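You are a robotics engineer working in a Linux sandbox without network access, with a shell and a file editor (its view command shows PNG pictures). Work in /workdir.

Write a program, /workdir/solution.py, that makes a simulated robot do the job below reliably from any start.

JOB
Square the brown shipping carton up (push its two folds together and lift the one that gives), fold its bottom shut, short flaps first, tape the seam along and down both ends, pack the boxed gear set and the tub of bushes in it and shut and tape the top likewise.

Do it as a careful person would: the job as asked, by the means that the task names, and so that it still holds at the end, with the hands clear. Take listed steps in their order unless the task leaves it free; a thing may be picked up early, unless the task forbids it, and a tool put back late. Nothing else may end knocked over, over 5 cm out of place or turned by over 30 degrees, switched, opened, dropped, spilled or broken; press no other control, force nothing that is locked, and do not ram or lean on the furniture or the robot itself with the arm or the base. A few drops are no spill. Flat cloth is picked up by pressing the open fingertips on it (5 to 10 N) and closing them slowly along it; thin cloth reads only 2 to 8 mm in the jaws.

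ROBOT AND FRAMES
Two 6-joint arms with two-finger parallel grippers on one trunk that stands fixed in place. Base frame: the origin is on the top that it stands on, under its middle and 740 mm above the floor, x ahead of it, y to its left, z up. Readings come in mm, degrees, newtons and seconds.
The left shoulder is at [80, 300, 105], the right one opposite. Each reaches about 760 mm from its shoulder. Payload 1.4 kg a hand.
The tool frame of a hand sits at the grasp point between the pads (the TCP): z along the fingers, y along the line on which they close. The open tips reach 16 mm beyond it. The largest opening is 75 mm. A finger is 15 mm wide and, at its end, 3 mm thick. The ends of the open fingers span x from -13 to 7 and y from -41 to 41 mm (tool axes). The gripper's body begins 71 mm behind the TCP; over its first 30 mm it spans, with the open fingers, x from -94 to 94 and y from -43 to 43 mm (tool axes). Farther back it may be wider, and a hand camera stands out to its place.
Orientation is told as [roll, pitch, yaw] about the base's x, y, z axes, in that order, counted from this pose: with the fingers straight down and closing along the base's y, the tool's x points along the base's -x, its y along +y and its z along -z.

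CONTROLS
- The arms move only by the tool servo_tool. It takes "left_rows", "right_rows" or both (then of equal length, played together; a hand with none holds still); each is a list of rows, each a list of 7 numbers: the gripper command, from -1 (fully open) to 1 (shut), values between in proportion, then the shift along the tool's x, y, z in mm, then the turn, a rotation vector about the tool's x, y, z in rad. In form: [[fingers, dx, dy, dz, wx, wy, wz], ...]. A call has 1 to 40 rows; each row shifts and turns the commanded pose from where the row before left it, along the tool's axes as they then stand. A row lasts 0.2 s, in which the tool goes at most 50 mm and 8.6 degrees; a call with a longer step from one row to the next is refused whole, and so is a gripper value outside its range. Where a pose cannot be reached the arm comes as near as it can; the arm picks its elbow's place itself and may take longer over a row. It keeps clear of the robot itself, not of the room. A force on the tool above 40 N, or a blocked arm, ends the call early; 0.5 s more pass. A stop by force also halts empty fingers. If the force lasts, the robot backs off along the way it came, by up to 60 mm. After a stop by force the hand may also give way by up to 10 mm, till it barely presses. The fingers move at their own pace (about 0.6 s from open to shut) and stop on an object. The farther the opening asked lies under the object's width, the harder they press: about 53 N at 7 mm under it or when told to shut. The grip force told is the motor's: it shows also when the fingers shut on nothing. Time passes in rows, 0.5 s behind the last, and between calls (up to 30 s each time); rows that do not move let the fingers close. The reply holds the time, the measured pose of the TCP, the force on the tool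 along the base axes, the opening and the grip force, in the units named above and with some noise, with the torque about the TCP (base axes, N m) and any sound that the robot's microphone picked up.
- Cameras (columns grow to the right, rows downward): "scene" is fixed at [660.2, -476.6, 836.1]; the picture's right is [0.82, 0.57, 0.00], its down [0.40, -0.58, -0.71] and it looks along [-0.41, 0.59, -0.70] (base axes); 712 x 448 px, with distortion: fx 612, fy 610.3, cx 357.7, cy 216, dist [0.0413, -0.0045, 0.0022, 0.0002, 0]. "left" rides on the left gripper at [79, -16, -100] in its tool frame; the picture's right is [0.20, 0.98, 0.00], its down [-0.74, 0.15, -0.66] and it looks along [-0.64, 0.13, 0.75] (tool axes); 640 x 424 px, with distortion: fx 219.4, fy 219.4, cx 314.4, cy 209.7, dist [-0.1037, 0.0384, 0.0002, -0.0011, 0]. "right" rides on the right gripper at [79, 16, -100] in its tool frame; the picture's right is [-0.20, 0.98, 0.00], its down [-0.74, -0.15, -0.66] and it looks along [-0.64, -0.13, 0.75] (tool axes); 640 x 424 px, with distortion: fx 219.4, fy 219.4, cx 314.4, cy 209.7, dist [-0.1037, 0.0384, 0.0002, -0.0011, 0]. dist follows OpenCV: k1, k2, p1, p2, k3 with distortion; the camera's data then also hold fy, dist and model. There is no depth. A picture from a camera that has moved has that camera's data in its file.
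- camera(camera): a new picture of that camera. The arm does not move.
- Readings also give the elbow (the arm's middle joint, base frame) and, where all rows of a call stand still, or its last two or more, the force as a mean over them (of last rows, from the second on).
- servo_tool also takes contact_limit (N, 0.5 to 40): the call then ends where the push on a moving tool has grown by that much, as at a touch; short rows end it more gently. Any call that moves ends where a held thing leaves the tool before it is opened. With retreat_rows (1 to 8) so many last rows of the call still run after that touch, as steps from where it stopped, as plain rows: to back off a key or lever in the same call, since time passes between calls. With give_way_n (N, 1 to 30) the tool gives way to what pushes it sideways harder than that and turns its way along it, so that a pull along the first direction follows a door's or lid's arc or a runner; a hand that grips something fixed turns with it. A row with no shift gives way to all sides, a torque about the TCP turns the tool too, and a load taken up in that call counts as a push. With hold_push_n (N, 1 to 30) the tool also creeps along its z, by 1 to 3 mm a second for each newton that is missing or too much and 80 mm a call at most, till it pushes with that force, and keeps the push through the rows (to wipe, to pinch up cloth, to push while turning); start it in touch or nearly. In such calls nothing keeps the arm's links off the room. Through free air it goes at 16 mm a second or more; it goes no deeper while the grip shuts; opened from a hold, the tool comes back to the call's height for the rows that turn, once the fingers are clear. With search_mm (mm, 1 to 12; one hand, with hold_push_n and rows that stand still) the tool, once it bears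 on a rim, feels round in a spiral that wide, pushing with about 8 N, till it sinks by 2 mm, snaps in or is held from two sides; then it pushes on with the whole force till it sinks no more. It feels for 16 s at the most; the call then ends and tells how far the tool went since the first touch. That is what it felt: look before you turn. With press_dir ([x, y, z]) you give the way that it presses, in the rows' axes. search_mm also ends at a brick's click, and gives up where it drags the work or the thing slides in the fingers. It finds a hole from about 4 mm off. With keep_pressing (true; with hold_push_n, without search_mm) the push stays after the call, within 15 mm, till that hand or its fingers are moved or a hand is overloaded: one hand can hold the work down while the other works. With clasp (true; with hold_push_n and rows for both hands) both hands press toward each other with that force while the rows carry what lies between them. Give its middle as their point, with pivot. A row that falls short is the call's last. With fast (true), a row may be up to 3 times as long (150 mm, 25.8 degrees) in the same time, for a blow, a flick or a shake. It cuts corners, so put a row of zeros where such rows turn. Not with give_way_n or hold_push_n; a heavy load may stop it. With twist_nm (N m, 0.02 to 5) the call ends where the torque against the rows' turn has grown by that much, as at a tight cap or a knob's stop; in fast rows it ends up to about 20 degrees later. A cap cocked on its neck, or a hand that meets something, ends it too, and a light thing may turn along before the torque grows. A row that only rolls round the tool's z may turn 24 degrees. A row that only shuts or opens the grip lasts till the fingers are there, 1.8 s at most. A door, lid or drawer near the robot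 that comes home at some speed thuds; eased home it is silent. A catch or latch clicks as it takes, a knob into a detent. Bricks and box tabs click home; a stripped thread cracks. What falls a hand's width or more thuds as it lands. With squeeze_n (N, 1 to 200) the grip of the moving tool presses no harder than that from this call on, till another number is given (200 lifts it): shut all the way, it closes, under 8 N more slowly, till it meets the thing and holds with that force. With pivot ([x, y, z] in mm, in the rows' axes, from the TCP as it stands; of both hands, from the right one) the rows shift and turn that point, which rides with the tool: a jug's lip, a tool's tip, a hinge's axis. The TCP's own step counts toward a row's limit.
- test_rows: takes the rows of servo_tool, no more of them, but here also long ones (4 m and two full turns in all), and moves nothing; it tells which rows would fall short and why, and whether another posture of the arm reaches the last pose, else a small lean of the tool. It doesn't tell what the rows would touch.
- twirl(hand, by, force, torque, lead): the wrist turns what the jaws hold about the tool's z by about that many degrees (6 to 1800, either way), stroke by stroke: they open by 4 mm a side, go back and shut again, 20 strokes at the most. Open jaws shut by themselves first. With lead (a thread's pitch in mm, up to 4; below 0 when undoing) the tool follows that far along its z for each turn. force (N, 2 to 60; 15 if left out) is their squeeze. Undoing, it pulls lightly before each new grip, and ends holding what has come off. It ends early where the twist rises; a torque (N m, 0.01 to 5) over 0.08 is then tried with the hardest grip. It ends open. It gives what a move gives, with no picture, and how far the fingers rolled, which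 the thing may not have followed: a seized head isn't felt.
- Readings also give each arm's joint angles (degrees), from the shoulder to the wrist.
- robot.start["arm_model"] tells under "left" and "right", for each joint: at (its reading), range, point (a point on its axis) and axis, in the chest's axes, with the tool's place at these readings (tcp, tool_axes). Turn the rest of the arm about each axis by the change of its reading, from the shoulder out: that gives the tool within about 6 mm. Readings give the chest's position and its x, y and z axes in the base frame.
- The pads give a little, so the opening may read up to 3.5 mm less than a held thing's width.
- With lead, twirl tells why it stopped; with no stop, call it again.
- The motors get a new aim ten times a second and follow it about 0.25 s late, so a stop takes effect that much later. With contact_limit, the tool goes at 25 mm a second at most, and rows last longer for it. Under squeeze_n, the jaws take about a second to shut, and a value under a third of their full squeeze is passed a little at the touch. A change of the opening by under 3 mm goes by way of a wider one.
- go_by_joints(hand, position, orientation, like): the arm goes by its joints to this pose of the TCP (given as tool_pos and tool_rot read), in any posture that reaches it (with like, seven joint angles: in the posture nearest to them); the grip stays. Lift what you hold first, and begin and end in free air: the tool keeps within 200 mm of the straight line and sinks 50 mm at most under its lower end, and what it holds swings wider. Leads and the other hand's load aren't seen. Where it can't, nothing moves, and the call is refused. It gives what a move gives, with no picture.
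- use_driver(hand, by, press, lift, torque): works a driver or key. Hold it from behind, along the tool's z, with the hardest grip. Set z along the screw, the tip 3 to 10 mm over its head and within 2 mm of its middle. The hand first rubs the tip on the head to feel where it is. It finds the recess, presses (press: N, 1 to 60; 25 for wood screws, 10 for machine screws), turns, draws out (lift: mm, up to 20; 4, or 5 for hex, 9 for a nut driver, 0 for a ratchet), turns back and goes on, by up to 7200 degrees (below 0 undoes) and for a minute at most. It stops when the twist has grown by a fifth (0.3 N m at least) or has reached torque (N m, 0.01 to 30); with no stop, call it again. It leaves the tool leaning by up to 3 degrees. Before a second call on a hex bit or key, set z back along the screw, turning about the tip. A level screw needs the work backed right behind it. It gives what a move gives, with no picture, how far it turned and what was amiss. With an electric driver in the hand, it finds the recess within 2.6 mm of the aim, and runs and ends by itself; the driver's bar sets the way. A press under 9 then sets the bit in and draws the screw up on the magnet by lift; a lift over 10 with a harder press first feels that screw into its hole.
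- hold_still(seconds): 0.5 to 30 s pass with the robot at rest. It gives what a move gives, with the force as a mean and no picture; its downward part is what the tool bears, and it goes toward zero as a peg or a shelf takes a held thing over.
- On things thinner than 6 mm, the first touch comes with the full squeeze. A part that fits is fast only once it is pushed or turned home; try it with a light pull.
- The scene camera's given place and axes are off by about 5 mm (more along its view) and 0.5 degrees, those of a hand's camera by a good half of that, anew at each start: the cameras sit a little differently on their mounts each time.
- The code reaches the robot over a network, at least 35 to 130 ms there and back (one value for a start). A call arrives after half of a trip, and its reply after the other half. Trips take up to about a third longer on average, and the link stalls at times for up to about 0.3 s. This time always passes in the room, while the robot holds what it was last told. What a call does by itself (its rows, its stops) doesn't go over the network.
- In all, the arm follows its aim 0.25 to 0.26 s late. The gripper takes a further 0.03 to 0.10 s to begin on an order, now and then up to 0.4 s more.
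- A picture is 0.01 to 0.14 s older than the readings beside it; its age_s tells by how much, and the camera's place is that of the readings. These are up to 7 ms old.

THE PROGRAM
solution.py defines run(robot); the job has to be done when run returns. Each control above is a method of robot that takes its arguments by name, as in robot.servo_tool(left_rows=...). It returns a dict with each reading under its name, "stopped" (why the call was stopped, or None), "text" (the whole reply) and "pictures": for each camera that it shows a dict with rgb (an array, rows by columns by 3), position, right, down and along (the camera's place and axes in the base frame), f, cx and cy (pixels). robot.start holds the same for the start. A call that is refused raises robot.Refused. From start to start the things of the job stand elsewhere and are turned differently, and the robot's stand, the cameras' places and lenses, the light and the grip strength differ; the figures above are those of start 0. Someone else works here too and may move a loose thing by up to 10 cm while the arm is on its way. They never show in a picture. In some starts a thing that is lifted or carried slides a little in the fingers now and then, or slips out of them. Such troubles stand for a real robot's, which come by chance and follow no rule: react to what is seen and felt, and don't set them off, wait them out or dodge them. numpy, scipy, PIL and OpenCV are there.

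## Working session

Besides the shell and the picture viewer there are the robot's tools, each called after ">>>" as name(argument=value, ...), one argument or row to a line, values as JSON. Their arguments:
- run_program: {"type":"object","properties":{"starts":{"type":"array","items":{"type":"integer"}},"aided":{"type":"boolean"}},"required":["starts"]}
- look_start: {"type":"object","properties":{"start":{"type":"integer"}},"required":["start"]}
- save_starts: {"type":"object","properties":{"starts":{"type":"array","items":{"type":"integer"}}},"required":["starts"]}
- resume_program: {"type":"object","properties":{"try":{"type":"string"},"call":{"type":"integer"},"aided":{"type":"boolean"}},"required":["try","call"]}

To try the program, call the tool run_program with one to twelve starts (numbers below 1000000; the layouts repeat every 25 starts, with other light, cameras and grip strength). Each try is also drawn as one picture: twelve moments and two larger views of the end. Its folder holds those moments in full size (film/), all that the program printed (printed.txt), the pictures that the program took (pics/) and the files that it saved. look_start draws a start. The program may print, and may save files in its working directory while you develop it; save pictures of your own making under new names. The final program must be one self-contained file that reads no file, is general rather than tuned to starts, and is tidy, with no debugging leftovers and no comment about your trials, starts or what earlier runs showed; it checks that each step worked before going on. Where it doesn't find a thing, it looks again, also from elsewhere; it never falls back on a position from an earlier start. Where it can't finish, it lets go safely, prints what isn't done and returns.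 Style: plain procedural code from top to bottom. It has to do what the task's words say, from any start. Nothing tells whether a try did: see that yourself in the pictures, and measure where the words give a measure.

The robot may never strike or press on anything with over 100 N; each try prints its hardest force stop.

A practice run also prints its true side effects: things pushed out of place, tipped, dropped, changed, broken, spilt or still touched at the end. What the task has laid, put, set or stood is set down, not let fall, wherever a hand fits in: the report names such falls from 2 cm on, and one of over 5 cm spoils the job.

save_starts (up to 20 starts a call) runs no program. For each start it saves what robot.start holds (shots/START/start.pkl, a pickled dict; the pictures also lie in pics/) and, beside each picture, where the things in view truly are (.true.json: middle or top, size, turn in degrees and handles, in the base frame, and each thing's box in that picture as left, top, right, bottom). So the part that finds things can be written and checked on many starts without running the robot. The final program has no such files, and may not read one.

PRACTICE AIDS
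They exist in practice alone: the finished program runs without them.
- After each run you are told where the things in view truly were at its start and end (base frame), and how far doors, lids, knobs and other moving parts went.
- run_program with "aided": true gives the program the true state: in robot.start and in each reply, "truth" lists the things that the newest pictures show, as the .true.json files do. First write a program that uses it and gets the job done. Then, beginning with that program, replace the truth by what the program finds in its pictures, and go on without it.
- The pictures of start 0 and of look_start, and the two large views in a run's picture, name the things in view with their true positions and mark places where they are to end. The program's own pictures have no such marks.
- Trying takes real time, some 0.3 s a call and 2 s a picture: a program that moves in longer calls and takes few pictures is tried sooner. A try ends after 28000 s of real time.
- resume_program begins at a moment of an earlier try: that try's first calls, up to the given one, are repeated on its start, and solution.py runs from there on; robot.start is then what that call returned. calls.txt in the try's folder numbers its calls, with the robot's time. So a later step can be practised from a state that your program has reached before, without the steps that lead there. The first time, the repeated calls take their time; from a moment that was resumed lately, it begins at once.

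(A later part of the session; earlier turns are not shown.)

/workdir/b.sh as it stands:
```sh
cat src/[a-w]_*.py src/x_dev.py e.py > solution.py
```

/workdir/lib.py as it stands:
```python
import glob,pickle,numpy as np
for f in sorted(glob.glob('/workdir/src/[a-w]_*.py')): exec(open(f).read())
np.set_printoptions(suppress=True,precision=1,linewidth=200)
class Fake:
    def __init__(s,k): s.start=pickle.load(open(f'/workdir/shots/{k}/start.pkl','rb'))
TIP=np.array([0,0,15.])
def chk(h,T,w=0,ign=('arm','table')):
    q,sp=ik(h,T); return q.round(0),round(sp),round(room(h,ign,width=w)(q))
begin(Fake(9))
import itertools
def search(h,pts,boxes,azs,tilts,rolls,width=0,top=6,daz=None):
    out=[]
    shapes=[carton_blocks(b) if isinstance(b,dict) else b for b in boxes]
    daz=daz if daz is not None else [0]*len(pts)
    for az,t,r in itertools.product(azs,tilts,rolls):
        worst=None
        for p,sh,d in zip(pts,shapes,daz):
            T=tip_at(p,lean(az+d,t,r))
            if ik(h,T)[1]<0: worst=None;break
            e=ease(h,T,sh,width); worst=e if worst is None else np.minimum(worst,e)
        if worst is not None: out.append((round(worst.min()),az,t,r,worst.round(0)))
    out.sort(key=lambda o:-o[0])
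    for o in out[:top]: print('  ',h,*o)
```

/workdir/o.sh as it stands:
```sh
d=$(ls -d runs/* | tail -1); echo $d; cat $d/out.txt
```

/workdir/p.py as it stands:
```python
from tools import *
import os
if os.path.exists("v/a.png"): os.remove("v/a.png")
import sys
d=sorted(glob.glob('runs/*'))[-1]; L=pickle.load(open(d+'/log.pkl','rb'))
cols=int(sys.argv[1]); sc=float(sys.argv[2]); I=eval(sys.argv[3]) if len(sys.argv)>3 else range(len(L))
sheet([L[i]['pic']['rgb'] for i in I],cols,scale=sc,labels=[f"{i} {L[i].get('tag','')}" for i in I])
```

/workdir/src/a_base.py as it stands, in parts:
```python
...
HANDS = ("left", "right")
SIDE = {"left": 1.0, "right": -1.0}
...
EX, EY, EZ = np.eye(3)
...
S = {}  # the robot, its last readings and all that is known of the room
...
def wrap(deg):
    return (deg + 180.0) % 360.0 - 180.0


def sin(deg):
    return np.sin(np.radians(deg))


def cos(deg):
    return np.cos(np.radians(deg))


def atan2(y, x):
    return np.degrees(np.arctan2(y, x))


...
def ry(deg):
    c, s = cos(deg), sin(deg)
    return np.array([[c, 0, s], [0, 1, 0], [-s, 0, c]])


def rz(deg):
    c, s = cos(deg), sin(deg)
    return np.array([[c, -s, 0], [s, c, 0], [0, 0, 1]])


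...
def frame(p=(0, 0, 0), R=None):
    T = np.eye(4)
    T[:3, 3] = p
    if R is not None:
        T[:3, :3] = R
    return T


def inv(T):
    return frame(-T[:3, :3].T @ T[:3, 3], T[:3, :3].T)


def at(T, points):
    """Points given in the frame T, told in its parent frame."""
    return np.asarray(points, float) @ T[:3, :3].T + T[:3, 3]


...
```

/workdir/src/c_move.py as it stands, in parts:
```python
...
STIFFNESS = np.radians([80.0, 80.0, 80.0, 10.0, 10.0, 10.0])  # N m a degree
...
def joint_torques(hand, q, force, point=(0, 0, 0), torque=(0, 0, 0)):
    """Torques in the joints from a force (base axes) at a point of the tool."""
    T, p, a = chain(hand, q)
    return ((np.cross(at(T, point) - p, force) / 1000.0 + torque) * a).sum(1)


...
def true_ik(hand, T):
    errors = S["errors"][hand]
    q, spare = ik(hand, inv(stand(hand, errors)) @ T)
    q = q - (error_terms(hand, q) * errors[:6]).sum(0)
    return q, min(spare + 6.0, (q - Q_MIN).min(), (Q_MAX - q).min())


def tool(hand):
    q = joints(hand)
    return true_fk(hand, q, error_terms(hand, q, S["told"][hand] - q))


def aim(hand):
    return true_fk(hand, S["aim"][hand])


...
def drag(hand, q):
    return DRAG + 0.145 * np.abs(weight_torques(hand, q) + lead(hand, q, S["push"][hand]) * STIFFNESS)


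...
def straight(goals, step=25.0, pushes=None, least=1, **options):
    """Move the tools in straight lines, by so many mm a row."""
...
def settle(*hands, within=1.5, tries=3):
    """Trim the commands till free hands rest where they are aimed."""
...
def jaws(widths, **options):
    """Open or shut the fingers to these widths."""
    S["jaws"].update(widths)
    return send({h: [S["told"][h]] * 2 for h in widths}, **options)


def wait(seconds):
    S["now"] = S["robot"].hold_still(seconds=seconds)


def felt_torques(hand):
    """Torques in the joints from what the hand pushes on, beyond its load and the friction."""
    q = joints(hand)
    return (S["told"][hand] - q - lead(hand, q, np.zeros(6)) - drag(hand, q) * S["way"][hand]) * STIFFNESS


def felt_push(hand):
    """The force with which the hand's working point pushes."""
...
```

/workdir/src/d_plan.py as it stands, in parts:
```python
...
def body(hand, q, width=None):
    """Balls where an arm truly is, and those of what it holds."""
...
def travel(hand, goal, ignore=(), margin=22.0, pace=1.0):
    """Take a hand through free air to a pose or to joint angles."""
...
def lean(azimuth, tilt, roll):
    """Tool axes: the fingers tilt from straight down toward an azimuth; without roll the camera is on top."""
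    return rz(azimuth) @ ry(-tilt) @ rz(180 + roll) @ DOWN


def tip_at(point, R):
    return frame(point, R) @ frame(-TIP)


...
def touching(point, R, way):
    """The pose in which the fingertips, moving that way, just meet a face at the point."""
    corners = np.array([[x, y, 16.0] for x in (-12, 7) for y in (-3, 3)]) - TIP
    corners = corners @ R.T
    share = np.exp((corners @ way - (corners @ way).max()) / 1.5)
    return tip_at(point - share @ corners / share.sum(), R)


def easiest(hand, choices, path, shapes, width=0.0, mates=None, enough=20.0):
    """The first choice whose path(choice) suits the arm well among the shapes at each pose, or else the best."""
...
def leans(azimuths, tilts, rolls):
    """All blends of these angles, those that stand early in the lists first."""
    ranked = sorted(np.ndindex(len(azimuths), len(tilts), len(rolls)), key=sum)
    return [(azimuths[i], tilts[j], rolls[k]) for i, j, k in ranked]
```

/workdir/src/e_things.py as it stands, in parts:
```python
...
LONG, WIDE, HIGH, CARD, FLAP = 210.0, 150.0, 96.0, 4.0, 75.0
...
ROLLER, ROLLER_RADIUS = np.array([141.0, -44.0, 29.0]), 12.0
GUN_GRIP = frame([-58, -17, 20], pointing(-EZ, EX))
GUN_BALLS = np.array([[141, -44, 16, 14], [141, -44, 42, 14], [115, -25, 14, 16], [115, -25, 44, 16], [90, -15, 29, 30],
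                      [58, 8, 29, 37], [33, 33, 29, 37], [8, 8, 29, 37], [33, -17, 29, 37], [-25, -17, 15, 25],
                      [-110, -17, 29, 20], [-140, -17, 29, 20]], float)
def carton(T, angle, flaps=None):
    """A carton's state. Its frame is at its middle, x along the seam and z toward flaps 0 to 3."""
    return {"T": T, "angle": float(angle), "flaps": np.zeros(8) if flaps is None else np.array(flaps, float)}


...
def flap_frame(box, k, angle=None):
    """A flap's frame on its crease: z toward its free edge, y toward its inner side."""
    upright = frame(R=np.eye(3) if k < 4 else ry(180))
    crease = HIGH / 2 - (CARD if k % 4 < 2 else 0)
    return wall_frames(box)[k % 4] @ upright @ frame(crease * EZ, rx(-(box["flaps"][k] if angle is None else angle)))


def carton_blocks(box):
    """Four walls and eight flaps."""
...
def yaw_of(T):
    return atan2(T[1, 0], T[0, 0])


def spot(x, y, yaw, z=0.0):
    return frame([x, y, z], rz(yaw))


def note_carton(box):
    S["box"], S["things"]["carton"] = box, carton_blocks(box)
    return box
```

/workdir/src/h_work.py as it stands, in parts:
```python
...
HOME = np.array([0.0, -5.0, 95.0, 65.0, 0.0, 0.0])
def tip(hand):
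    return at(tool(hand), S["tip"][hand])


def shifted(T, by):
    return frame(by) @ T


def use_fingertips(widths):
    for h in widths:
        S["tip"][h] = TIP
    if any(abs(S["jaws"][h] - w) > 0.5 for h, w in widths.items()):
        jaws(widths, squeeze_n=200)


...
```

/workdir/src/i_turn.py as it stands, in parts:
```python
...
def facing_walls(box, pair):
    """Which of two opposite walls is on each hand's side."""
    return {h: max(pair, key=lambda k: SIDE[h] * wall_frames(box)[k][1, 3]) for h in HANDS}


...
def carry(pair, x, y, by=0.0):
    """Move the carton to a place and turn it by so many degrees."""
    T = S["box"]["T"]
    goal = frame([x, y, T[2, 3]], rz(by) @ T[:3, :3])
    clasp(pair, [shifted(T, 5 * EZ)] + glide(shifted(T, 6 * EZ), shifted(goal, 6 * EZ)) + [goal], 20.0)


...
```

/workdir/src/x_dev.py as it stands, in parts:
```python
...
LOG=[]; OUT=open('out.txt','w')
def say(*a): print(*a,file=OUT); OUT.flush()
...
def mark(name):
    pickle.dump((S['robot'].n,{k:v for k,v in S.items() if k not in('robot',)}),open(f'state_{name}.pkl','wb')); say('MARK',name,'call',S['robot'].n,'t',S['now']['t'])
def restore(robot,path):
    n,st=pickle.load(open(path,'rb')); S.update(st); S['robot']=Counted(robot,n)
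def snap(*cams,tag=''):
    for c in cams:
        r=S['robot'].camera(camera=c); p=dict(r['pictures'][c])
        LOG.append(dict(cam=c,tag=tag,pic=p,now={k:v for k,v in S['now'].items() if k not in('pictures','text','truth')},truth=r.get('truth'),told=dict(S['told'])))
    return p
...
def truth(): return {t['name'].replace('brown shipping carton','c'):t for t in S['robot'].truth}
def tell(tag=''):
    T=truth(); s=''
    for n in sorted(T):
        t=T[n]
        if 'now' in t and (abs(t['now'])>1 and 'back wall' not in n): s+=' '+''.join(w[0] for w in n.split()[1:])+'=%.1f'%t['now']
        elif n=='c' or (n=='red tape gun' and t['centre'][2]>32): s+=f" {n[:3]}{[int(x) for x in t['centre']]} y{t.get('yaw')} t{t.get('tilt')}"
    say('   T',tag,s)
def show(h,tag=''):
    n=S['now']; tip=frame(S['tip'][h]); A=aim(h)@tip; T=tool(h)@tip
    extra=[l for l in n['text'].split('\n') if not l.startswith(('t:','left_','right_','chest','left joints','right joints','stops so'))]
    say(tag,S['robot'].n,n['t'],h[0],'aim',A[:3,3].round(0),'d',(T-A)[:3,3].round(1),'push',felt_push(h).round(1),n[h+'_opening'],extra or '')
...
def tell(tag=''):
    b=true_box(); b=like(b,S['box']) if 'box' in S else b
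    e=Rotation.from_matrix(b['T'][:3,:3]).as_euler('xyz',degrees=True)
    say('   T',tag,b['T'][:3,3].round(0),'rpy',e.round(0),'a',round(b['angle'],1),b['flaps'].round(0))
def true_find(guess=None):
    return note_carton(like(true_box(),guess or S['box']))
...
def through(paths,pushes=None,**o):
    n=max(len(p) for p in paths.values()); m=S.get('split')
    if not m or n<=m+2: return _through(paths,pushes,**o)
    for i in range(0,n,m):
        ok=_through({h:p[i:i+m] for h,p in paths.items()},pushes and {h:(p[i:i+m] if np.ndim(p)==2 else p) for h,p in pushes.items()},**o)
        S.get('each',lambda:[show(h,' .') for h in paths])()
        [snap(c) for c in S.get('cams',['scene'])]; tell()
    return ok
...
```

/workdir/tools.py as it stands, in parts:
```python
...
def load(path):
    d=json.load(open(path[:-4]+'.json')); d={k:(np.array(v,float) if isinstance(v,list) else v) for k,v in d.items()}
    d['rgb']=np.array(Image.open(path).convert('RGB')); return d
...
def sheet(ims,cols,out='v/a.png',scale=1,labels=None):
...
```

```bash
cd /workdir; cat > src/j_fold.py <<'E'


# ---------------------------------------------------------------- folding flaps

def bent(box, pair, angle):
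    flaps = box["flaps"].copy()
    flaps[list(pair)] = angle
    return carton(box["T"], box["angle"], flaps)


def fold_pair(pair, end, reach, choices, rest):
    """Fold two opposite flaps at once, a hand on each, and hold them till the creases have set."""
    box = S["box"]
    angles = np.linspace(0, end, int(end / 5))
    picks = np.linspace(0, len(angles) - 1, 4).round().astype(int)
    shapes = [carton_blocks(bent(box, pair, angles[i])) for i in picks]
    paths, normals, mates = {}, {}, None
    for h, wall in facing_walls(box, [k % 4 for k in pair]).items():
        frames = [flap_frame(box, wall + pair[0] // 4 * 4, a) for a in angles]
        normals[h] = np.array([F[:3, 1] for F in frames])
        azimuth = atan2(normals[h][0][1], normals[h][0][0])

        def pose(choice, i):
            skew, tilt, roll = choice
            R = lean(azimuth + SIDE[h] * skew, tilt - 0.22 * max(angles[i] - 20, 0), -SIDE[h] * roll)
            return touching(at(frames[i], [0, -CARD, reach]), R, normals[h][i])

        best = easiest(h, choices, lambda c: [pose(c, i) for i in picks], shapes, mates=mates, enough=26)
        paths[h] = [pose(best, i) for i in range(len(angles))]
        mates = [body(h, true_ik(h, paths[h][i])[0], 0.0)[0] for i in picks]
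    pushes = {h: normals[h] * np.interp(angles, [0, 45], [0, 4.0])[:, None] for h in HANDS}
    use_fingertips({h: 0.0 for h in HANDS})
    for h in HANDS:
        travel(h, shifted(paths[h][0], -20 * normals[h][0]), margin=14)
    settle(*HANDS, within=3.0)
    straight({h: paths[h][0] for h in HANDS}, 8)
    through(paths, pushes)
    tell()  #D
    wait(15)
    show('left'); show('right'); tell()  #D
    back = np.flatnonzero(angles > rest - 8)[::-2]
    through({h: [paths[h][i] for i in back] for h in HANDS}, {h: np.zeros(3) for h in HANDS})
    straight({h: shifted(aim(h), -25 * normals[h][back[-1]]) for h in HANDS}, 12)
    note_carton(bent(box, pair, rest))
E
cat > src/k_tape.py <<'E'


# ---------------------------------------------------------------- taping

GUN_WEIGHT, GUN_MIDDLE = 4.5, np.array([15.0, -3.0, 29.0])
END = LONG / 2 + CARD


def seam_frame(box):
    """A frame on the shut side that is up, with x along the seam and away from the robot."""
    T = box["T"]
    yaw = wrap(2 * yaw_of(T)) / 2
    return spot(T[0, 3], T[1, 3], yaw, T[2, 3] + HIGH / 2 + CARD)


def in_hand(hand, grip):
    """Note that the hand holds the gun; grip is the tool's pose in the gun's frame."""
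    S["grip"] = grip
    S["held"][hand] = np.column_stack([at(inv(grip), GUN_BALLS[:, :3]), GUN_BALLS[:, 3]])
    S["load"][hand] = (GUN_WEIGHT, at(inv(grip), GUN_MIDDLE))
    S["tip"][hand] = at(inv(grip), ROLLER)


def take_gun(hand, G, grip):
    jaws({hand: 60.0}, squeeze_n=200)
    S["tip"][hand] = np.zeros(3)
    travel(hand, shifted(G @ grip, 80 * EZ), ignore=("gun",))
    settle(hand)
    straight({hand: G @ grip}, 12)
    settle(hand)
    jaws({hand: 0.0})
    in_hand(hand, grip)
    straight({hand: shifted(G @ grip, 90 * EZ)}, 10)


def rolling(seam, along, up, forward):
    """The tool's pose with the roller's axle at a place of the seam's frame and the gun leaning forward."""
    R = ry(forward) @ np.column_stack([-EZ, -EX, EY])
    return seam @ frame([along, 0, up], R) @ frame(-ROLLER) @ S["grip"]


def holding(seam, along, up, azimuth, tilt=35):
    return touching(at(seam, [along, 0, up]), lean(yaw_of(seam) + azimuth, tilt, 180), -EZ)
E
cat >> src/x_dev.py <<'E'
def gun(h='left'):
    T=truth(); t=T.get('red tape gun')
    if t:
        G=tool(h)@inv(S['grip']); say('   G centre',at(inv(G),t['centre']).round(0),'handle',at(inv(G),t['handles'][0]).round(0),'torques',(felt_torques(h)*100).round(0))
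def others():
    for n,t in truth().items():
        if not n.startswith(('c','blue','boxed','tub','red tape gun')): say('   O',t)
E
cat > e.py <<'E'
def trial(robot):
    restore(robot,'/workdir/runs/038_start9/state_yawed.pkl')
    carry((2,3),254,-85,0-yaw_of(S['box']['T'])); snap('scene'); tell(); true_find()
    fold_pair((2,3),92,48,leans((15,30,0,45),(60,52,68),(60,90,30,180,135)),50); snap('scene'); tell(); true_find()
    mark('long')
    travel('left',HOME); tell()
    take_gun('left',frame([186,541,0],rz(-170)),GUN_GRIP); snap('scene'); gun(); tell()
    seam=seam_frame(S['box'])
    use_fingertips({'right':75})
    travel('right',holding(seam,60,65,30),margin=10); settle('right'); snap('right')
    straight({'right':holding(seam,60,5,35)},8); tell()
    straight({'right':holding(seam,65,0,45)},5,{'right':-8*EZ}); show('right'); snap('scene'); tell(); true_find()
    seam=seam_frame(S['box'])
    travel('left',rolling(seam,-END-12-20,-45,8),margin=10,pace=0.6); settle('left'); show('left'); snap('scene','left','right'); gun(); tell()
    mark('ready')
E
sh b.sh
```

```text
(no output)
```

>>> resume_program(
  try="038_start9",
  call=123,
  aided=true,
)

```text
start 9: the program ran to its end; ended at 344 s after 36 calls; force stops 0; side effects: order box back bottom is still touched; order box front bottom is still touched; order gun is still touched; picture: runs/039_start9/film.png
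truly, at the start (base frame, mm): brown shipping carton middle [215.0, 140.0, 2.0], turned 90.0 degrees; boxed gear set middle [346.0, -104.0, 18.0], turned 88.0 degrees; brown shipping carton inside top [257.0, 140.0, 79.0], turned 90.0 degrees; tub of bushes middle [132.0, -51.0, 19.0], turned 80.0 degrees; brown shipping carton back bottom flap middle [301.0, 290.0, 11.0], turned to 0.0 degrees (shut 90.0, open 0.0); blue plug middle [325.0, -444.0, 7.0], turned -90.0 degrees; brown shipping carton back wall middle [215.0, 290.0, 11.0], turned to 178.0 degrees (shut 90.0, open 0.0); brown shipping carton front bottom flap middle [301.0, 140.0, 2.0], turned to 0.0 degrees (shut 90.0, open 0.0); brown shipping carton left bottom flap middle [297.0, 110.0, 8.0], turned to 0.0 degrees (shut 90.0, open 0.0); blue plug middle [325.0, -496.0, 7.0], turned -90.0 degrees; brown shipping carton left wall middle [215.0, 110.0, 8.0], turned to 2.0 degrees (shut 90.0, open 0.0); brown shipping carton back top flap middle [129.0, 290.0, 11.0], turned to 0.0 degrees (shut 90.0, open 0.0); blue motor lead middle [201.0, -470.0, 3.0]; brown shipping carton front top flap middle [129.0, 140.0, 2.0], turned to 0.0 degrees (shut 90.0, open 0.0); brown shipping carton left top flap middle [133.0, 110.0, 8.0], turned to 0.0 degrees (shut 90.0, open 0.0); red tape gun middle [186.0, 541.0, 29.0], turned -170.0 degrees
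truly, at the end (base frame, mm): brown shipping carton middle [258.0, -168.0, 124.0], turned 2.0 degrees; boxed gear set middle [349.0, -310.0, 18.0], turned 88.0 degrees; brown shipping carton inside top [255.0, -91.0, 166.0], turned 2.0 degrees; brown shipping carton right bottom flap middle [326.0, -87.0, 168.0], turned to 90.0 degrees (shut 90.0, open 0.0); brown shipping carton back bottom flap middle [258.0, -52.0, 174.0], turned to 87.8 degrees (shut 90.0, open 0.0); brown shipping carton front bottom flap middle [257.0, -130.0, 172.0], turned to 89.5 degrees (shut 90.0, open 0.0); brown shipping carton right wall middle [364.0, -87.0, 124.0], turned to 88.3 degrees (shut 90.0, open 0.0); red tape gun middle [93.0, -107.0, 268.0], turned -121.0 degrees; brown shipping carton back wall middle [257.0, -14.0, 124.0], turned to 91.7 degrees (shut 90.0, open 0.0); brown shipping carton left bottom flap middle [189.0, -94.0, 168.0], turned to 89.7 degrees (shut 90.0, open 0.0); brown shipping carton right top flap middle [364.0, -87.0, 42.0], turned to -0.0 degrees (shut 90.0, open 0.0); brown shipping carton left wall middle [151.0, -95.0, 124.0], turned to 88.3 degrees (shut 90.0, open 0.0); brown shipping carton front top flap middle [258.0, -167.0, 38.0], turned to 1.3 degrees (shut 90.0, open 0.0)
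truly, parts that move: brown shipping carton back bottom flap turns from 90 (shut) to 0 (open) degrees: 0 at the start, -1.3 to 88.7 on the way, 87.8 at the end; brown shipping carton back wall turns from 90 (shut) to 0 (open) degrees: 178 at the start, 87.6 to 178 on the way, 91.7 at the end; brown shipping carton front bottom flap turns from 90 (shut) to 0 (open) degrees: 0 at the start, -1.5 to 89.5 on the way, 89.5 at the end; brown shipping carton left bottom flap turns from 90 (shut) to 0 (open) degrees: 0 at the start, 0 to 146 on the way, 89.7 at the end; brown shipping carton left wall turns from 90 (shut) to 0 (open) degrees: 2 at the start, 2 to 92.4 on the way, 88.3 at the end; brown shipping carton back top flap turns from 90 (shut) to 0 (open) degrees: 0 at the start, -0.2 to 1.1 on the way, 0.3 at the end; brown shipping carton front top flap turns from 90 (shut) to 0 (open) degrees: 0 at the start, 0 to 1.4 on the way, 1.3 at the end; brown shipping carton left top flap turns from 90 (shut) to 0 (open) degrees: 0 at the start, 0 to 0 on the way, -0 at the end
```

```bash
cd /workdir; sh o.sh; python3 p.py 3 0.7
```

```text
runs/039_start9
easiest left 32 [-90.  58. -80.]
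easiest right 27 [90. 50. 80.]
slack 7.0
  on [-3. -5. 19.] [ 2. -2. 22.]
  on [-3. -5. 19.] [ 3. -1. 22.]
   T  [255. -87. 124.] rpy [-0. -0.  1.] a 87.4 [88. 90. -1. -1. -0. -0.  1.  1.]
   T  [255. -87. 124.] rpy [ 0. -0.  1.] a 87.4 [88. 90. -1. -1. -0. -0.  1.  1.]
easiest left 30 [15 52 90]
easiest right 27 [30 52 60]
   T  [255. -88. 123.] rpy [-0.  0.  1.] a 87.4 [90. 90. 82. 88. -0. -0.  1.  1.]
 135 302.0 l aim [255. -62. 176.] d [10.6  7.1 -0.7] push [-1.1 -2.3 -3.9] 0.0 
 135 302.0 r aim [ 247. -104.  179.] d [ 7.  -7.5 -0.8] push [-0.6  2.9 -4.4] 0.0 
   T  [255. -88. 123.] rpy [-0.  0.  1.] a 87.4 [90. 90. 82. 89. -0. -0.  1.  1.]
   T  [255. -88. 123.] rpy [0. 0. 1.] a 87.5 [89. 90. 48. 52. -0. -0.  1.  1.]
MARK long call 138 t 305.1
   T  [255. -88. 123.] rpy [0. 0. 1.] a 87.5 [89. 90. 48. 52. -0. -0.  1.  1.]
   G centre [ 2. -2. 29.] handle [-92. -21.  29.] torques [ 23.  -6. -11.   0.  11.   1.]
   T  [255. -88. 123.] rpy [0. 0. 1.] a 87.5 [89. 90. 48. 52. -0. -0.  1.  1.]
   T  [257. -90. 123.] rpy [ 0. -0.  2.] a 87.7 [89. 90. 64. 59. -0. -0.  1.  1.]
 152 328.9 r aim [323. -83. 180.] d [-6.   5.9 -6. ] push [-0.6 -2.3 -4.9] 74.9 
   T  [258. -90. 123.] rpy [0. 0. 2.] a 88.3 [90. 90. 88. 85. -0. -0.  1.  1.]
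 156 343.3 l aim [117. -95. 130.] d [ 2.   1.  -1.3] push [0.1 1.8 1.9] 21.8 
   G centre [ 7.  1. 18.] handle [-84. -15.  37.] torques [ -23. -116.   99.    0.    3.   -2.]
   T  [257. -91. 123.] rpy [-0. -0.  2.] a 88.3 [90. 90. 90. 88. -0. -0.  1.  1.]
MARK ready call 159 t 343.3
real 58
```

View /workdir/v/a.png

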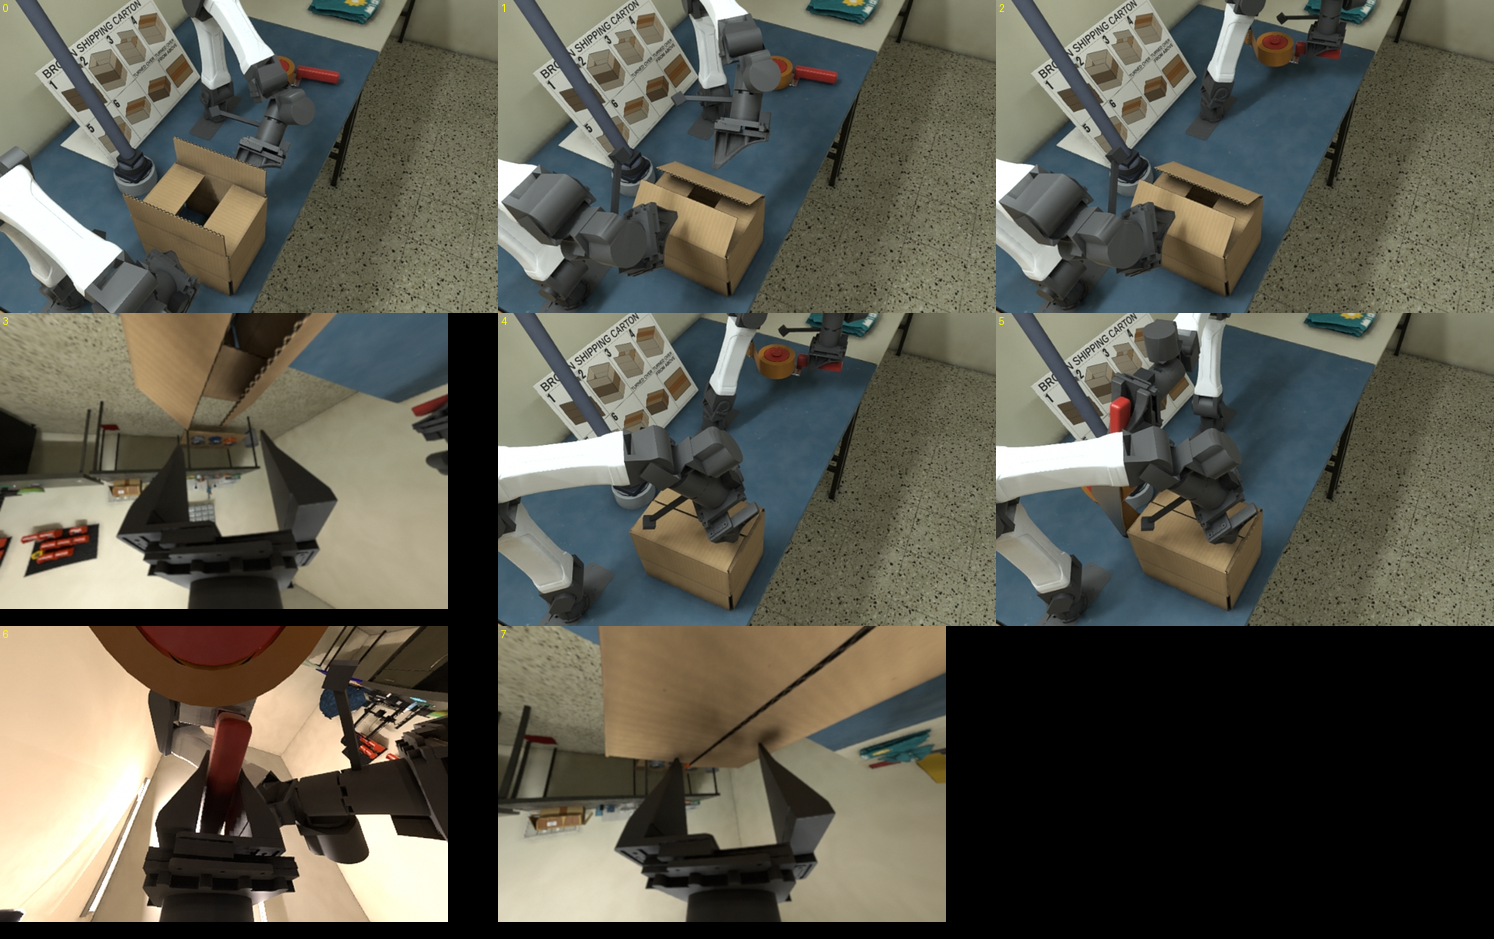

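```bash
cd /workdir; cat >> src/x_dev.py <<'E'
def true_grip(h='left'):
    t=truth()['red tape gun']; G=tool(h)@inv(S['grip']); c=at(inv(G),t['centre']); d=c-at(inv(G),t['handles'][0])
    R=ry(atan2(-d[2],d[0])); in_hand(h,inv(frame(c-R@[0,0,29],R))@S['grip'])
E
cat > e.py <<'E'
def trial(robot):
    restore(robot,'/workdir/runs/039_start9/state_ready.pkl')
    snap('scene'); true_grip(); true_find(); h='left'
    seam=seam_frame(S['box']); ex=seam[:3,0]; r=ROLLER_RADIUS
    def rep(tag): show(h,tag); say('   roller',at(inv(seam),tip(h))); gun(); tell(); others()
    straight({h:rolling(seam,-END-r-15,-45,6)},6); settle(h); rep('near')
    straight({h:rolling(seam,-END-r+2,-45,6)},4); straight({h:rolling(seam,-END-r,-45,6)},4,{h:4*ex},least=3); rep('press')
    straight({h:rolling(seam,-END-r,0,6)},5); rep('up')
    A=np.linspace(0,90,7)[1:]
    through({h:[rolling(seam,-END-r*cos(a),r*sin(a),6) for a in A]},{h:[4*ex*cos(a)-6*EZ*sin(a) for a in A]}); rep('round')
    straight({h:rolling(seam,-65,r,3)},5); rep('along'); snap('scene')
    straight({'right':shifted(aim('right'),[20,-20,70])},8,{'right':np.zeros(3)}); tell()
    travel('right',tip_at(at(seam,[-60,-130,40]),lean(90,50,60)),margin=10); snap('scene','right'); tell()
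    mark('half')
E
sh b.sh
```

```text
(no output)
```

>>> resume_program(
  try="039_start9",
  call=159,
  aided=true,
)

```text
start 9: the program ran to its end; ended at 359 s after 12 calls; force stops 0; side effects: order gun is still touched; picture: runs/040_start9/film.png
truly, at the start (base frame, mm): brown shipping carton middle [215.0, 140.0, 2.0], turned 90.0 degrees; boxed gear set middle [346.0, -104.0, 18.0], turned 88.0 degrees; brown shipping carton inside top [257.0, 140.0, 79.0], turned 90.0 degrees; tub of bushes middle [132.0, -51.0, 19.0], turned 80.0 degrees; brown shipping carton back bottom flap middle [301.0, 290.0, 11.0], turned to 0.0 degrees (shut 90.0, open 0.0); blue plug middle [325.0, -444.0, 7.0], turned -90.0 degrees; brown shipping carton back wall middle [215.0, 290.0, 11.0], turned to 178.0 degrees (shut 90.0, open 0.0); brown shipping carton front bottom flap middle [301.0, 140.0, 2.0], turned to 0.0 degrees (shut 90.0, open 0.0); brown shipping carton left bottom flap middle [297.0, 110.0, 8.0], turned to 0.0 degrees (shut 90.0, open 0.0); blue plug middle [325.0, -496.0, 7.0], turned -90.0 degrees; brown shipping carton left wall middle [215.0, 110.0, 8.0], turned to 2.0 degrees (shut 90.0, open 0.0); brown shipping carton back top flap middle [129.0, 290.0, 11.0], turned to 0.0 degrees (shut 90.0, open 0.0); blue motor lead middle [201.0, -470.0, 3.0]; brown shipping carton front top flap middle [129.0, 140.0, 2.0], turned to 0.0 degrees (shut 90.0, open 0.0); brown shipping carton left top flap middle [133.0, 110.0, 8.0], turned to 0.0 degrees (shut 90.0, open 0.0); red tape gun middle [186.0, 541.0, 29.0], turned -170.0 degrees
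truly, at the end (base frame, mm): brown shipping carton middle [293.0, -176.0, 124.0], turned -4.0 degrees; brown shipping carton inside top [297.0, -99.0, 166.0], turned -4.0 degrees; red tape gun middle [149.0, -84.0, 282.0], turned 129.0 degrees; brown shipping carton right bottom flap middle [367.0, -103.0, 168.0], turned to 89.9 degrees (shut 90.0, open 0.0); brown shipping carton front bottom flap middle [295.0, -137.0, 172.0], turned to 89.7 degrees (shut 90.0, open 0.0); brown shipping carton back bottom flap middle [303.0, -61.0, 173.0], turned to 88.7 degrees (shut 90.0, open 0.0); brown shipping carton left bottom flap middle [230.0, -96.0, 168.0], turned to 89.7 degrees (shut 90.0, open 0.0); brown shipping carton right wall middle [406.0, -106.0, 124.0], turned to 88.7 degrees (shut 90.0, open 0.0); brown shipping carton back wall middle [305.0, -22.0, 124.0], turned to 91.3 degrees (shut 90.0, open 0.0); brown shipping carton left wall middle [192.0, -92.0, 124.0], turned to 88.7 degrees (shut 90.0, open 0.0); brown shipping carton right top flap middle [406.0, -106.0, 42.0], turned to -0.0 degrees (shut 90.0, open 0.0); brown shipping carton front top flap middle [293.0, -175.0, 38.0], turned to 1.2 degrees (shut 90.0, open 0.0); brown shipping carton back top flap middle [305.0, -23.0, 38.0], turned to 0.1 degrees (shut 90.0, open 0.0); brown shipping carton left top flap middle [192.0, -92.0, 42.0], turned to -0.0 degrees (shut 90.0, open 0.0)
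truly, parts that move: brown shipping carton back bottom flap turns from 90 (shut) to 0 (open) degrees: 0 at the start, -1.3 to 88.7 on the way, 88.7 at the end; brown shipping carton back wall turns from 90 (shut) to 0 (open) degrees: 178 at the start, 91.3 to 178 on the way, 91.3 at the end; brown shipping carton front bottom flap turns from 90 (shut) to 0 (open) degrees: 0 at the start, -1.4 to 89.7 on the way, 89.7 at the end; brown shipping carton left bottom flap turns from 90 (shut) to 0 (open) degrees: 0 at the start, 0 to 89.7 on the way, 89.7 at the end; brown shipping carton left wall turns from 90 (shut) to 0 (open) degrees: 2 at the start, 2 to 88.7 on the way, 88.7 at the end; brown shipping carton back top flap turns from 90 (shut) to 0 (open) degrees: 0 at the start, 0 to 1.1 on the way, 0.1 at the end; brown shipping carton front top flap turns from 90 (shut) to 0 (open) degrees: 0 at the start, 0 to 1.2 on the way, 1.2 at the end; brown shipping carton left top flap turns from 90 (shut) to 0 (open) degrees: 0 at the start, 0 to 0 on the way, -0 at the end
```

```bash
cd /workdir; sh o.sh; python3 p.py 2 1
```

```text
runs/040_start9
near 164 346.7 l aim [122. -95. 130.] d [0.5 1.  0.9] push [ 0.  -0.9 -1.2] 21.9 
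   roller [-135.4    1.   -44.1]
   G centre [ 2. -1. 29.] handle [-91. -18.  28.] torques [-18.  42.  45.   2.  -3.  10.]
   T  [258. -91. 123.] rpy [-0. -0.  2.] a 88.3 [90. 90. 89. 87. -0. -0.  1.  0.]
press 166 349.5 l aim [137. -95. 130.] d [-5.1  2.1 -2.4] push [ 4.3 -0.6 -0.9] 21.9 
   roller [-126.     2.3  -47.4]
   G centre [ 2. -0. 30.] handle [-92. -17.  29.] torques [107.  36. -26. -30.  73. 110.]
   T  [258. -91. 123.] rpy [ 0. -0.  2.] a 88.3 [90. 90. 89. 88. -0. -0.  1.  0.]
  ! 167 ['heard: rip']
up 167 352.1 l aim [137. -95. 175.] d [-2.9 -2.4  2. ] push [ 4.1  0.  -1.2] 21.9 ['heard: rip']
   roller [-124.    -2.4    2. ]
   G centre [ 1. -1. 30.] handle [-92. -19.  29.] torques [125.  67. -44.  -7.  66. 106.]
   T  [259. -92. 123.] rpy [0. 0. 3.] a 88.3 [90. 90. 89. 88. -0. -0.  1.  0.]
  ! 168 ['heard: rip, snap']
round 168 354.0 l aim [149. -94. 187.] d [-18.   27.6 -37.9] push [ 1.  -0.3 -1.5] 21.9 ['heard: rip, snap']
   roller [-126.    28.2  -25.9]
   G centre [ 1. -2. 30.] handle [-92. -20.  30.] torques [ 24. -23. 207.   4.  22.  31.]
   T  [259. -92. 123.] rpy [ 0. -0.  3.] a 88.4 [90. 90. 90. 89. -0. -0.  1.  0.]
along 169 356.1 l aim [193. -93. 187.] d [-55.7  32.3 -46.9] push [ 4.3  1.4 -0.1] 21.9 
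   roller [-119.5   34.2  -34.9]
   G centre [ 2.  0. 30.] handle [-91. -17.  29.] torques [172.  29. -11. -18.  63. 100.]
   T  [263. -91. 123.] rpy [ 0. -0.  2.] a 88.4 [90. 90. 90. 89. -0. -0.  1.  0.]
   T  [299. -99. 123.] rpy [ 0. -0. -4.] a 88.7 [90. 90. 90. 89. -0. -0.  1.  0.]
Traceback (most recent call last):
  File "solution.py", line 1052, in run
    try: trial(robot)
  File "solution.py", line 1118, in trial
    travel('right',tip_at(at(seam,[-60,-130,40]),lean(90,50,60)),margin=10); snap('scene','right'); tell()
  File "solution.py", line 569, in travel
    raise Trouble("a pose is out of the %s arm's reach" % hand)
<run_path>.Trouble: a pose is out of the right arm's reach


real 16
```

View /workdir/v/a.png

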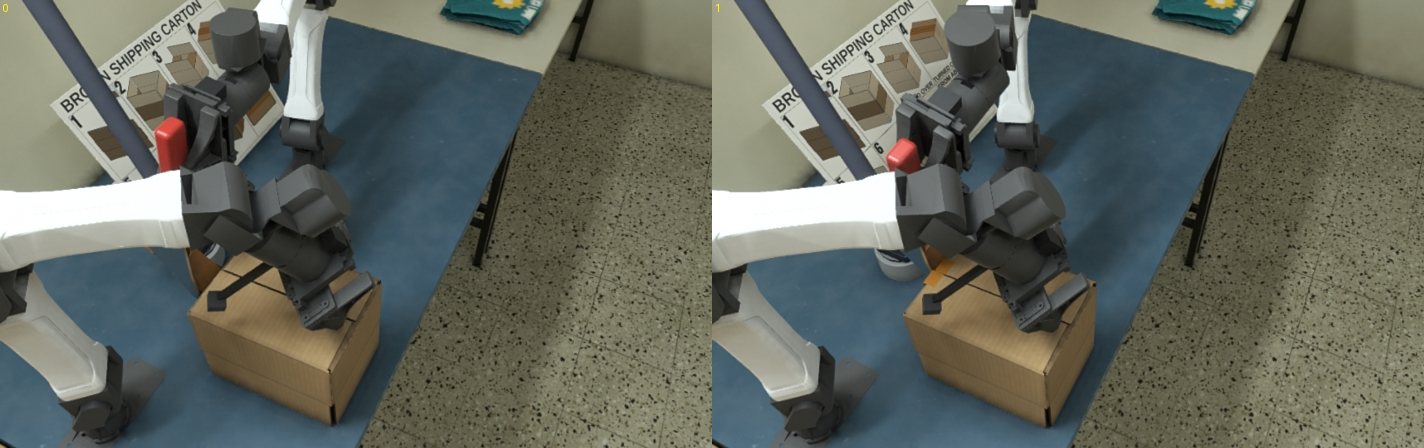

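```bash
cd /workdir; ls runs/040_start9/film; python3 -c "
from PIL import Image
im=Image.open('runs/040_start9/film.png'); print(im.size)
w,h=im.size; im.crop((0,int(h*0.55),w,h)).save('v/a.png')"
```

```text
00_266s.png
01_281s.png
02_281s.png
03_302s.png
04_319s.png
05_319s.png
06_339s.png
07_339s.png
08_344s.png
09_356s.png
10_356s.png
11_359s.png
(1280, 1000)
```

View /workdir/v/a.png

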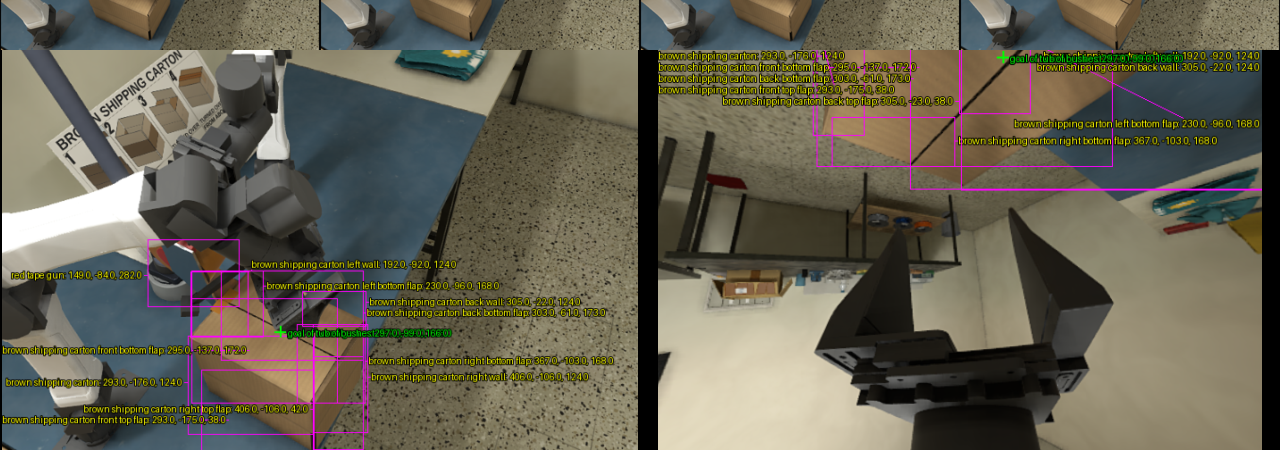

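```bash
cd /workdir; cat > t9.py <<'E'
exec(open('lib.py').read())
n,st=pickle.load(open('runs/039_start9/state_ready.pkl','rb')); S.update(st)
seam=seam_frame(S['box']); h='left'
in_hand(h,GUN_GRIP@frame(R=ry(10)))
for a in [(-121,-45,6),(-121,0,6),(0,12,15),(109,12,35),(121,-40,42)]:
    q,_=true_ik(h,rolling(seam,*a))
    J=np.column_stack([joint_torques(h,q,e,S['tip'][h]) for e in np.eye(3)])
    C=J.T@np.diag(np.radians(1/STIFFNESS))@J*1000
    print(a,q.round(),'\n',C.round(1).tolist(), 'drag N', (drag(h,q)*STIFFNESS/np.linalg.norm(J,axis=1)).round(1))
b=bent(S['box'],(2,3),90)
for u,v in ((-75,-45),(-85,0)):
  search('right',[at(seam,[u,v,1])],[b],range(0,181,15),range(0,80,10),range(-180,180,30),top=4)
E
python3 t9.py
cat > e.py <<'E'
def trial(robot):
    restore(robot,'/workdir/runs/039_start9/state_ready.pkl')
    snap('scene'); LOG.clear(); true_grip(); true_find(); h='left'
    seam=seam_frame(S['box']); ex=seam[:3,0]; r=ROLLER_RADIUS
    def rep(tag): say(tag,'roller',at(inv(seam),tip(h)).round(0),'push',felt_push(h)); tell(); others()
    straight({h:rolling(seam,-END-r-15,-45,6)},6); settle(h); rep('near')
    straight({h:rolling(seam,-END-r,-45,6)},4); straight({h:rolling(seam,-END-r-2,-45,6)},4,{h:3*ex},least=3); rep('press')
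    straight({h:rolling(seam,-END-r-2,-5,6)},5); rep('up')
    straight({h:rolling(seam,-END-r-2,14,6)},4,{h:1.5*ex}); rep('over')
    straight({h:rolling(seam,-END+12,13,6)},4,{h:0*ex}); rep('in')
    straight({h:rolling(seam,-END+16,12,6)},4,{h:-4*EZ},least=4); rep('down')
    straight({h:rolling(seam,-70,r,3)},5); rep('along'); snap('scene')
    straight({'right':shifted(aim('right'),[10,-20,60])},8,{'right':np.zeros(3)}); tell()
    travel('right',tip_at(at(seam,[0,-110,60]),lean(80,55,20)),margin=10); snap('scene','right'); tell()
    mark('half')
    straight({h:rolling(seam,0,r,15)},6); rep('along')
    straight({h:rolling(seam,90,r,35)},6); rep('along'); snap('scene','right')
    mark('top')
E
sh b.sh
```

```text
(-121, -45, 6) [-70. -19. 108.  11. -19. -10.] 
 [[12.3, -2.5, 1.4], [-2.5, 7.7, -6.5], [1.4, -6.5, 8.4]] drag N [1.2 1.9 2.3 0.5 0.8 0.6]
(-121, 0, 6) [-70. -15.  95.  21. -19. -10.] 
 [[12.3, -2.5, 1.2], [-2.5, 7.6, -6.0], [1.2, -6.0, 8.3]] drag N [1.2 1.9 2.4 0.5 0.8 0.6]
(0, 12, 15) [-43.   4.  75.  24. -47. -12.] 
 [[15.2, -3.6, 0.5], [-3.6, 4.4, -2.5], [0.5, -2.5, 5.4]] drag N [1.1 3.1 3.  0.5 0.8 0.6]
(109, 12, 35) [-27.  51.  14.  46. -66. -24.] 
 [[13.5, -2.6, -4.4], [-2.6, 2.9, 0.7], [-4.4, 0.7, 5.1]] drag N [1.  5.1 5.3 0.7 0.8 0.6]
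(121, -40, 42) [-25.  59.  14.  38. -69. -31.] 
 [[12.0, -2.4, -5.0], [-2.4, 3.2, 1.1], [-5.0, 1.1, 6.1]] drag N [1.  5.5 5.8 0.8 0.7 0.6]
   right 47 60 40 -180 [ 47. 147. 146.  49.  47.]
   right 46 45 40 -180 [ 46. 141. 147.  59.  47.]
   right 44 45 40 -150 [ 45. 110. 148.  49.  44.]
   right 44 45 40 150 [ 47. 147. 143.  96.  44.]
   right 47 45 40 -180 [ 52.  92. 156.  88.  47.]
   right 47 60 40 -180 [ 58. 112. 153.  71.  47.]
   right 47 75 40 -180 [ 56. 116. 154.  67.  47.]
   right 46 90 40 -180 [ 46. 121. 158.  79.  47.]
```

>>> resume_program(
  try="039_start9",
  call=159,
  aided=true,
)

```text
start 9: the program ran to its end; ended at 360 s after 14 calls; force stops 0; side effects: order gun is still touched; picture: runs/041_start9/film.png
truly, at the start (base frame, mm): brown shipping carton middle [215.0, 140.0, 2.0], turned 90.0 degrees; boxed gear set middle [346.0, -104.0, 18.0], turned 88.0 degrees; brown shipping carton inside top [257.0, 140.0, 79.0], turned 90.0 degrees; tub of bushes middle [132.0, -51.0, 19.0], turned 80.0 degrees; brown shipping carton back bottom flap middle [301.0, 290.0, 11.0], turned to 0.0 degrees (shut 90.0, open 0.0); blue plug middle [325.0, -444.0, 7.0], turned -90.0 degrees; brown shipping carton back wall middle [215.0, 290.0, 11.0], turned to 178.0 degrees (shut 90.0, open 0.0); brown shipping carton front bottom flap middle [301.0, 140.0, 2.0], turned to 0.0 degrees (shut 90.0, open 0.0); brown shipping carton left bottom flap middle [297.0, 110.0, 8.0], turned to 0.0 degrees (shut 90.0, open 0.0); blue plug middle [325.0, -496.0, 7.0], turned -90.0 degrees; brown shipping carton left wall middle [215.0, 110.0, 8.0], turned to 2.0 degrees (shut 90.0, open 0.0); brown shipping carton back top flap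 middle [129.0, 290.0, 11.0], turned to 0.0 degrees (shut 90.0, open 0.0); blue motor lead middle [201.0, -470.0, 3.0]; brown shipping carton front top flap middle [129.0, 140.0, 2.0], turned to 0.0 degrees (shut 90.0, open 0.0); brown shipping carton left top flap middle [133.0, 110.0, 8.0], turned to 0.0 degrees (shut 90.0, open 0.0); red tape gun middle [186.0, 541.0, 29.0], turned -170.0 degrees
truly, at the end (base frame, mm): brown shipping carton middle [258.0, -170.0, 124.0], turned 2.0 degrees; brown shipping carton inside top [256.0, -94.0, 166.0], turned 2.0 degrees; red tape gun middle [151.0, -96.0, 329.0], turned -180.0 degrees; brown shipping carton right bottom flap middle [326.0, -90.0, 168.0], turned to 90.0 degrees (shut 90.0, open 0.0); brown shipping carton front bottom flap middle [257.0, -132.0, 172.0], turned to 90.3 degrees (shut 90.0, open 0.0); brown shipping carton back bottom flap middle [259.0, -55.0, 172.0], turned to 90.3 degrees (shut 90.0, open 0.0); brown shipping carton right wall middle [365.0, -90.0, 124.0], turned to 88.4 degrees (shut 90.0, open 0.0); brown shipping carton left bottom flap middle [189.0, -97.0, 168.0], turned to 90.0 degrees (shut 90.0, open 0.0); brown shipping carton back wall middle [257.0, -17.0, 124.0], turned to 91.6 degrees (shut 90.0, open 0.0); brown shipping carton right top flap middle [365.0, -90.0, 42.0], turned to -0.0 degrees (shut 90.0, open 0.0); brown shipping carton front top flap middle [258.0, -169.0, 38.0], turned to 1.8 degrees (shut 90.0, open 0.0)
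truly, parts that move: brown shipping carton back bottom flap turns from 90 (shut) to 0 (open) degrees: 0 at the start, 0 to 90.3 on the way, 90.3 at the end; brown shipping carton back wall turns from 90 (shut) to 0 (open) degrees: 178 at the start, 91.6 to 178 on the way, 91.6 at the end; brown shipping carton front bottom flap turns from 90 (shut) to 0 (open) degrees: 0 at the start, 0 to 90.3 on the way, 90.3 at the end; brown shipping carton left bottom flap turns from 90 (shut) to 0 (open) degrees: 0 at the start, 0 to 90 on the way, 90 at the end; brown shipping carton left wall turns from 90 (shut) to 0 (open) degrees: 2 at the start, 2 to 88.4 on the way, 88.4 at the end; brown shipping carton back top flap turns from 90 (shut) to 0 (open) degrees: 0 at the start, 0 to 0 on the way, 0 at the end; brown shipping carton front top flap turns from 90 (shut) to 0 (open) degrees: 0 at the start, 0 to 1.8 on the way, 1.8 at the end; brown shipping carton left top flap turns from 90 (shut) to 0 (open) degrees: 0 at the start, 0 to 0 on the way, 0 at the end
```

```bash
cd /workdir; sh o.sh; python3 p.py 3 0.75
```

```text
runs/041_start9
near roller [-137.    1.  -45.] push [ 0.1 -0.9 -0.8]
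   T  [257. -91. 123.] rpy [-0. -0.  2.] a 88.3 [90. 90. 89. 87. -0. -0.  1.  1.]
press roller [-127.    2.  -46.] push [ 3.2 -1.  -1.1]
   T  [257. -91. 123.] rpy [-0. -0.  2.] a 88.3 [90. 90. 89. 87. -0. -0.  1.  1.]
up roller [-127.   -1.   -7.] push [ 3.2  0.1 -1.2]
   T  [258. -91. 123.] rpy [0. 0. 2.] a 88.3 [90. 90. 89. 88. -0. -0.  1.  1.]
over roller [-115.   -3.   15.] push [ 0.7  0.  -1. ]
   T  [258. -91. 123.] rpy [-0.  0.  2.] a 88.4 [90. 90. 89. 88. -0. -0.  1.  1.]
in roller [-96.  -2.  15.] push [-0.3 -0.5 -1.1]
   T  [258. -91. 123.] rpy [0. 0. 2.] a 88.4 [90. 90. 90. 89. -0. -0.  1.  1.]
down roller [-93.  -1.  11.] push [-0.1 -0.  -4.2]
   T  [258. -92. 123.] rpy [-0.  0.  2.] a 88.4 [90. 90. 90. 90. -0. -0.  2.  1.]
  ! 171 ['heard: rip']
along roller [-74.  -2.  12.] push [ 0.2 -0.  -4.4]
   T  [258. -92. 123.] rpy [-0.  0.  2.] a 88.4 [90. 90. 90. 90. -0. -0.  2.  1.]
   T  [258. -93. 123.] rpy [-0. -0.  2.] a 88.4 [90. 90. 90. 90. -0. -0.  2.  1.]
Traceback (most recent call last):
  File "solution.py", line 1052, in run
    try: trial(robot)
  File "solution.py", line 1119, in trial
    travel('right',tip_at(at(seam,[0,-110,60]),lean(80,55,20)),margin=10); snap('scene','right'); tell()
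  File "solution.py", line 569, in travel
    raise Trouble("a pose is out of the %s arm's reach" % hand)
<run_path>.Trouble: a pose is out of the right arm's reach


real 17
```

View /workdir/v/a.png

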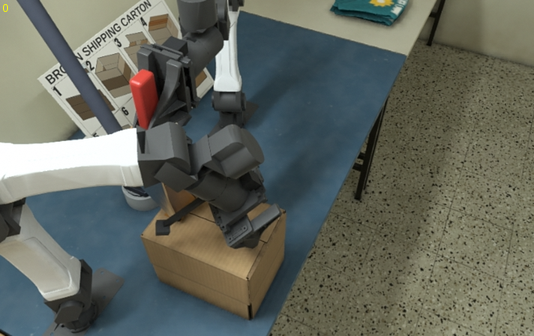

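```bash
cd /workdir; ls runs/039_start9/film; tail -14 runs/039_start9/calls.txt | cut -c1-120; python3 -c "
from tools import *
f=sorted(glob.glob('runs/039_start9/film/*'))
L=pickle.load(open('runs/039_start9/log.pkl','rb'))
a=[L[2]['pic']['rgb'][:200,280:560],L[4]['pic']['rgb'][:200,280:560]]
p=load('shots/9/pics/000_scene.png')
ims=[cv2.resize(x,None,fx=2,fy=2,interpolation=cv2.INTER_CUBIC) for x in a]+[cv2.resize(np.array(Image.open(x).convert('RGB')),(560,352)) for x in f[-3:]]
ims.append(cv2.resize(p['rgb'][70:200,140:322],(560,400),interpolation=cv2.INTER_CUBIC))
sheet(ims,3,scale=0.85)"
```

```text
00_183s.png
01_193s.png
02_217s.png
03_248s.png
04_262s.png
05_266s.png
06_277s.png
07_302s.png
08_305s.png
09_329s.png
10_343s.png
11_344s.png
146 319.1 s camera
147 320.6 s servo_tool
148 324.4 s servo_tool
149 325.1 s servo_tool
150 325.2 s camera
151 327.5 s servo_tool
152 328.9 s servo_tool
153 329.0 s camera
154 339.0 s servo_tool
155 342.5 s servo_tool
156 343.3 s servo_tool
157 343.3 s camera
158 343.4 s camera
159 343.5 s camera
```

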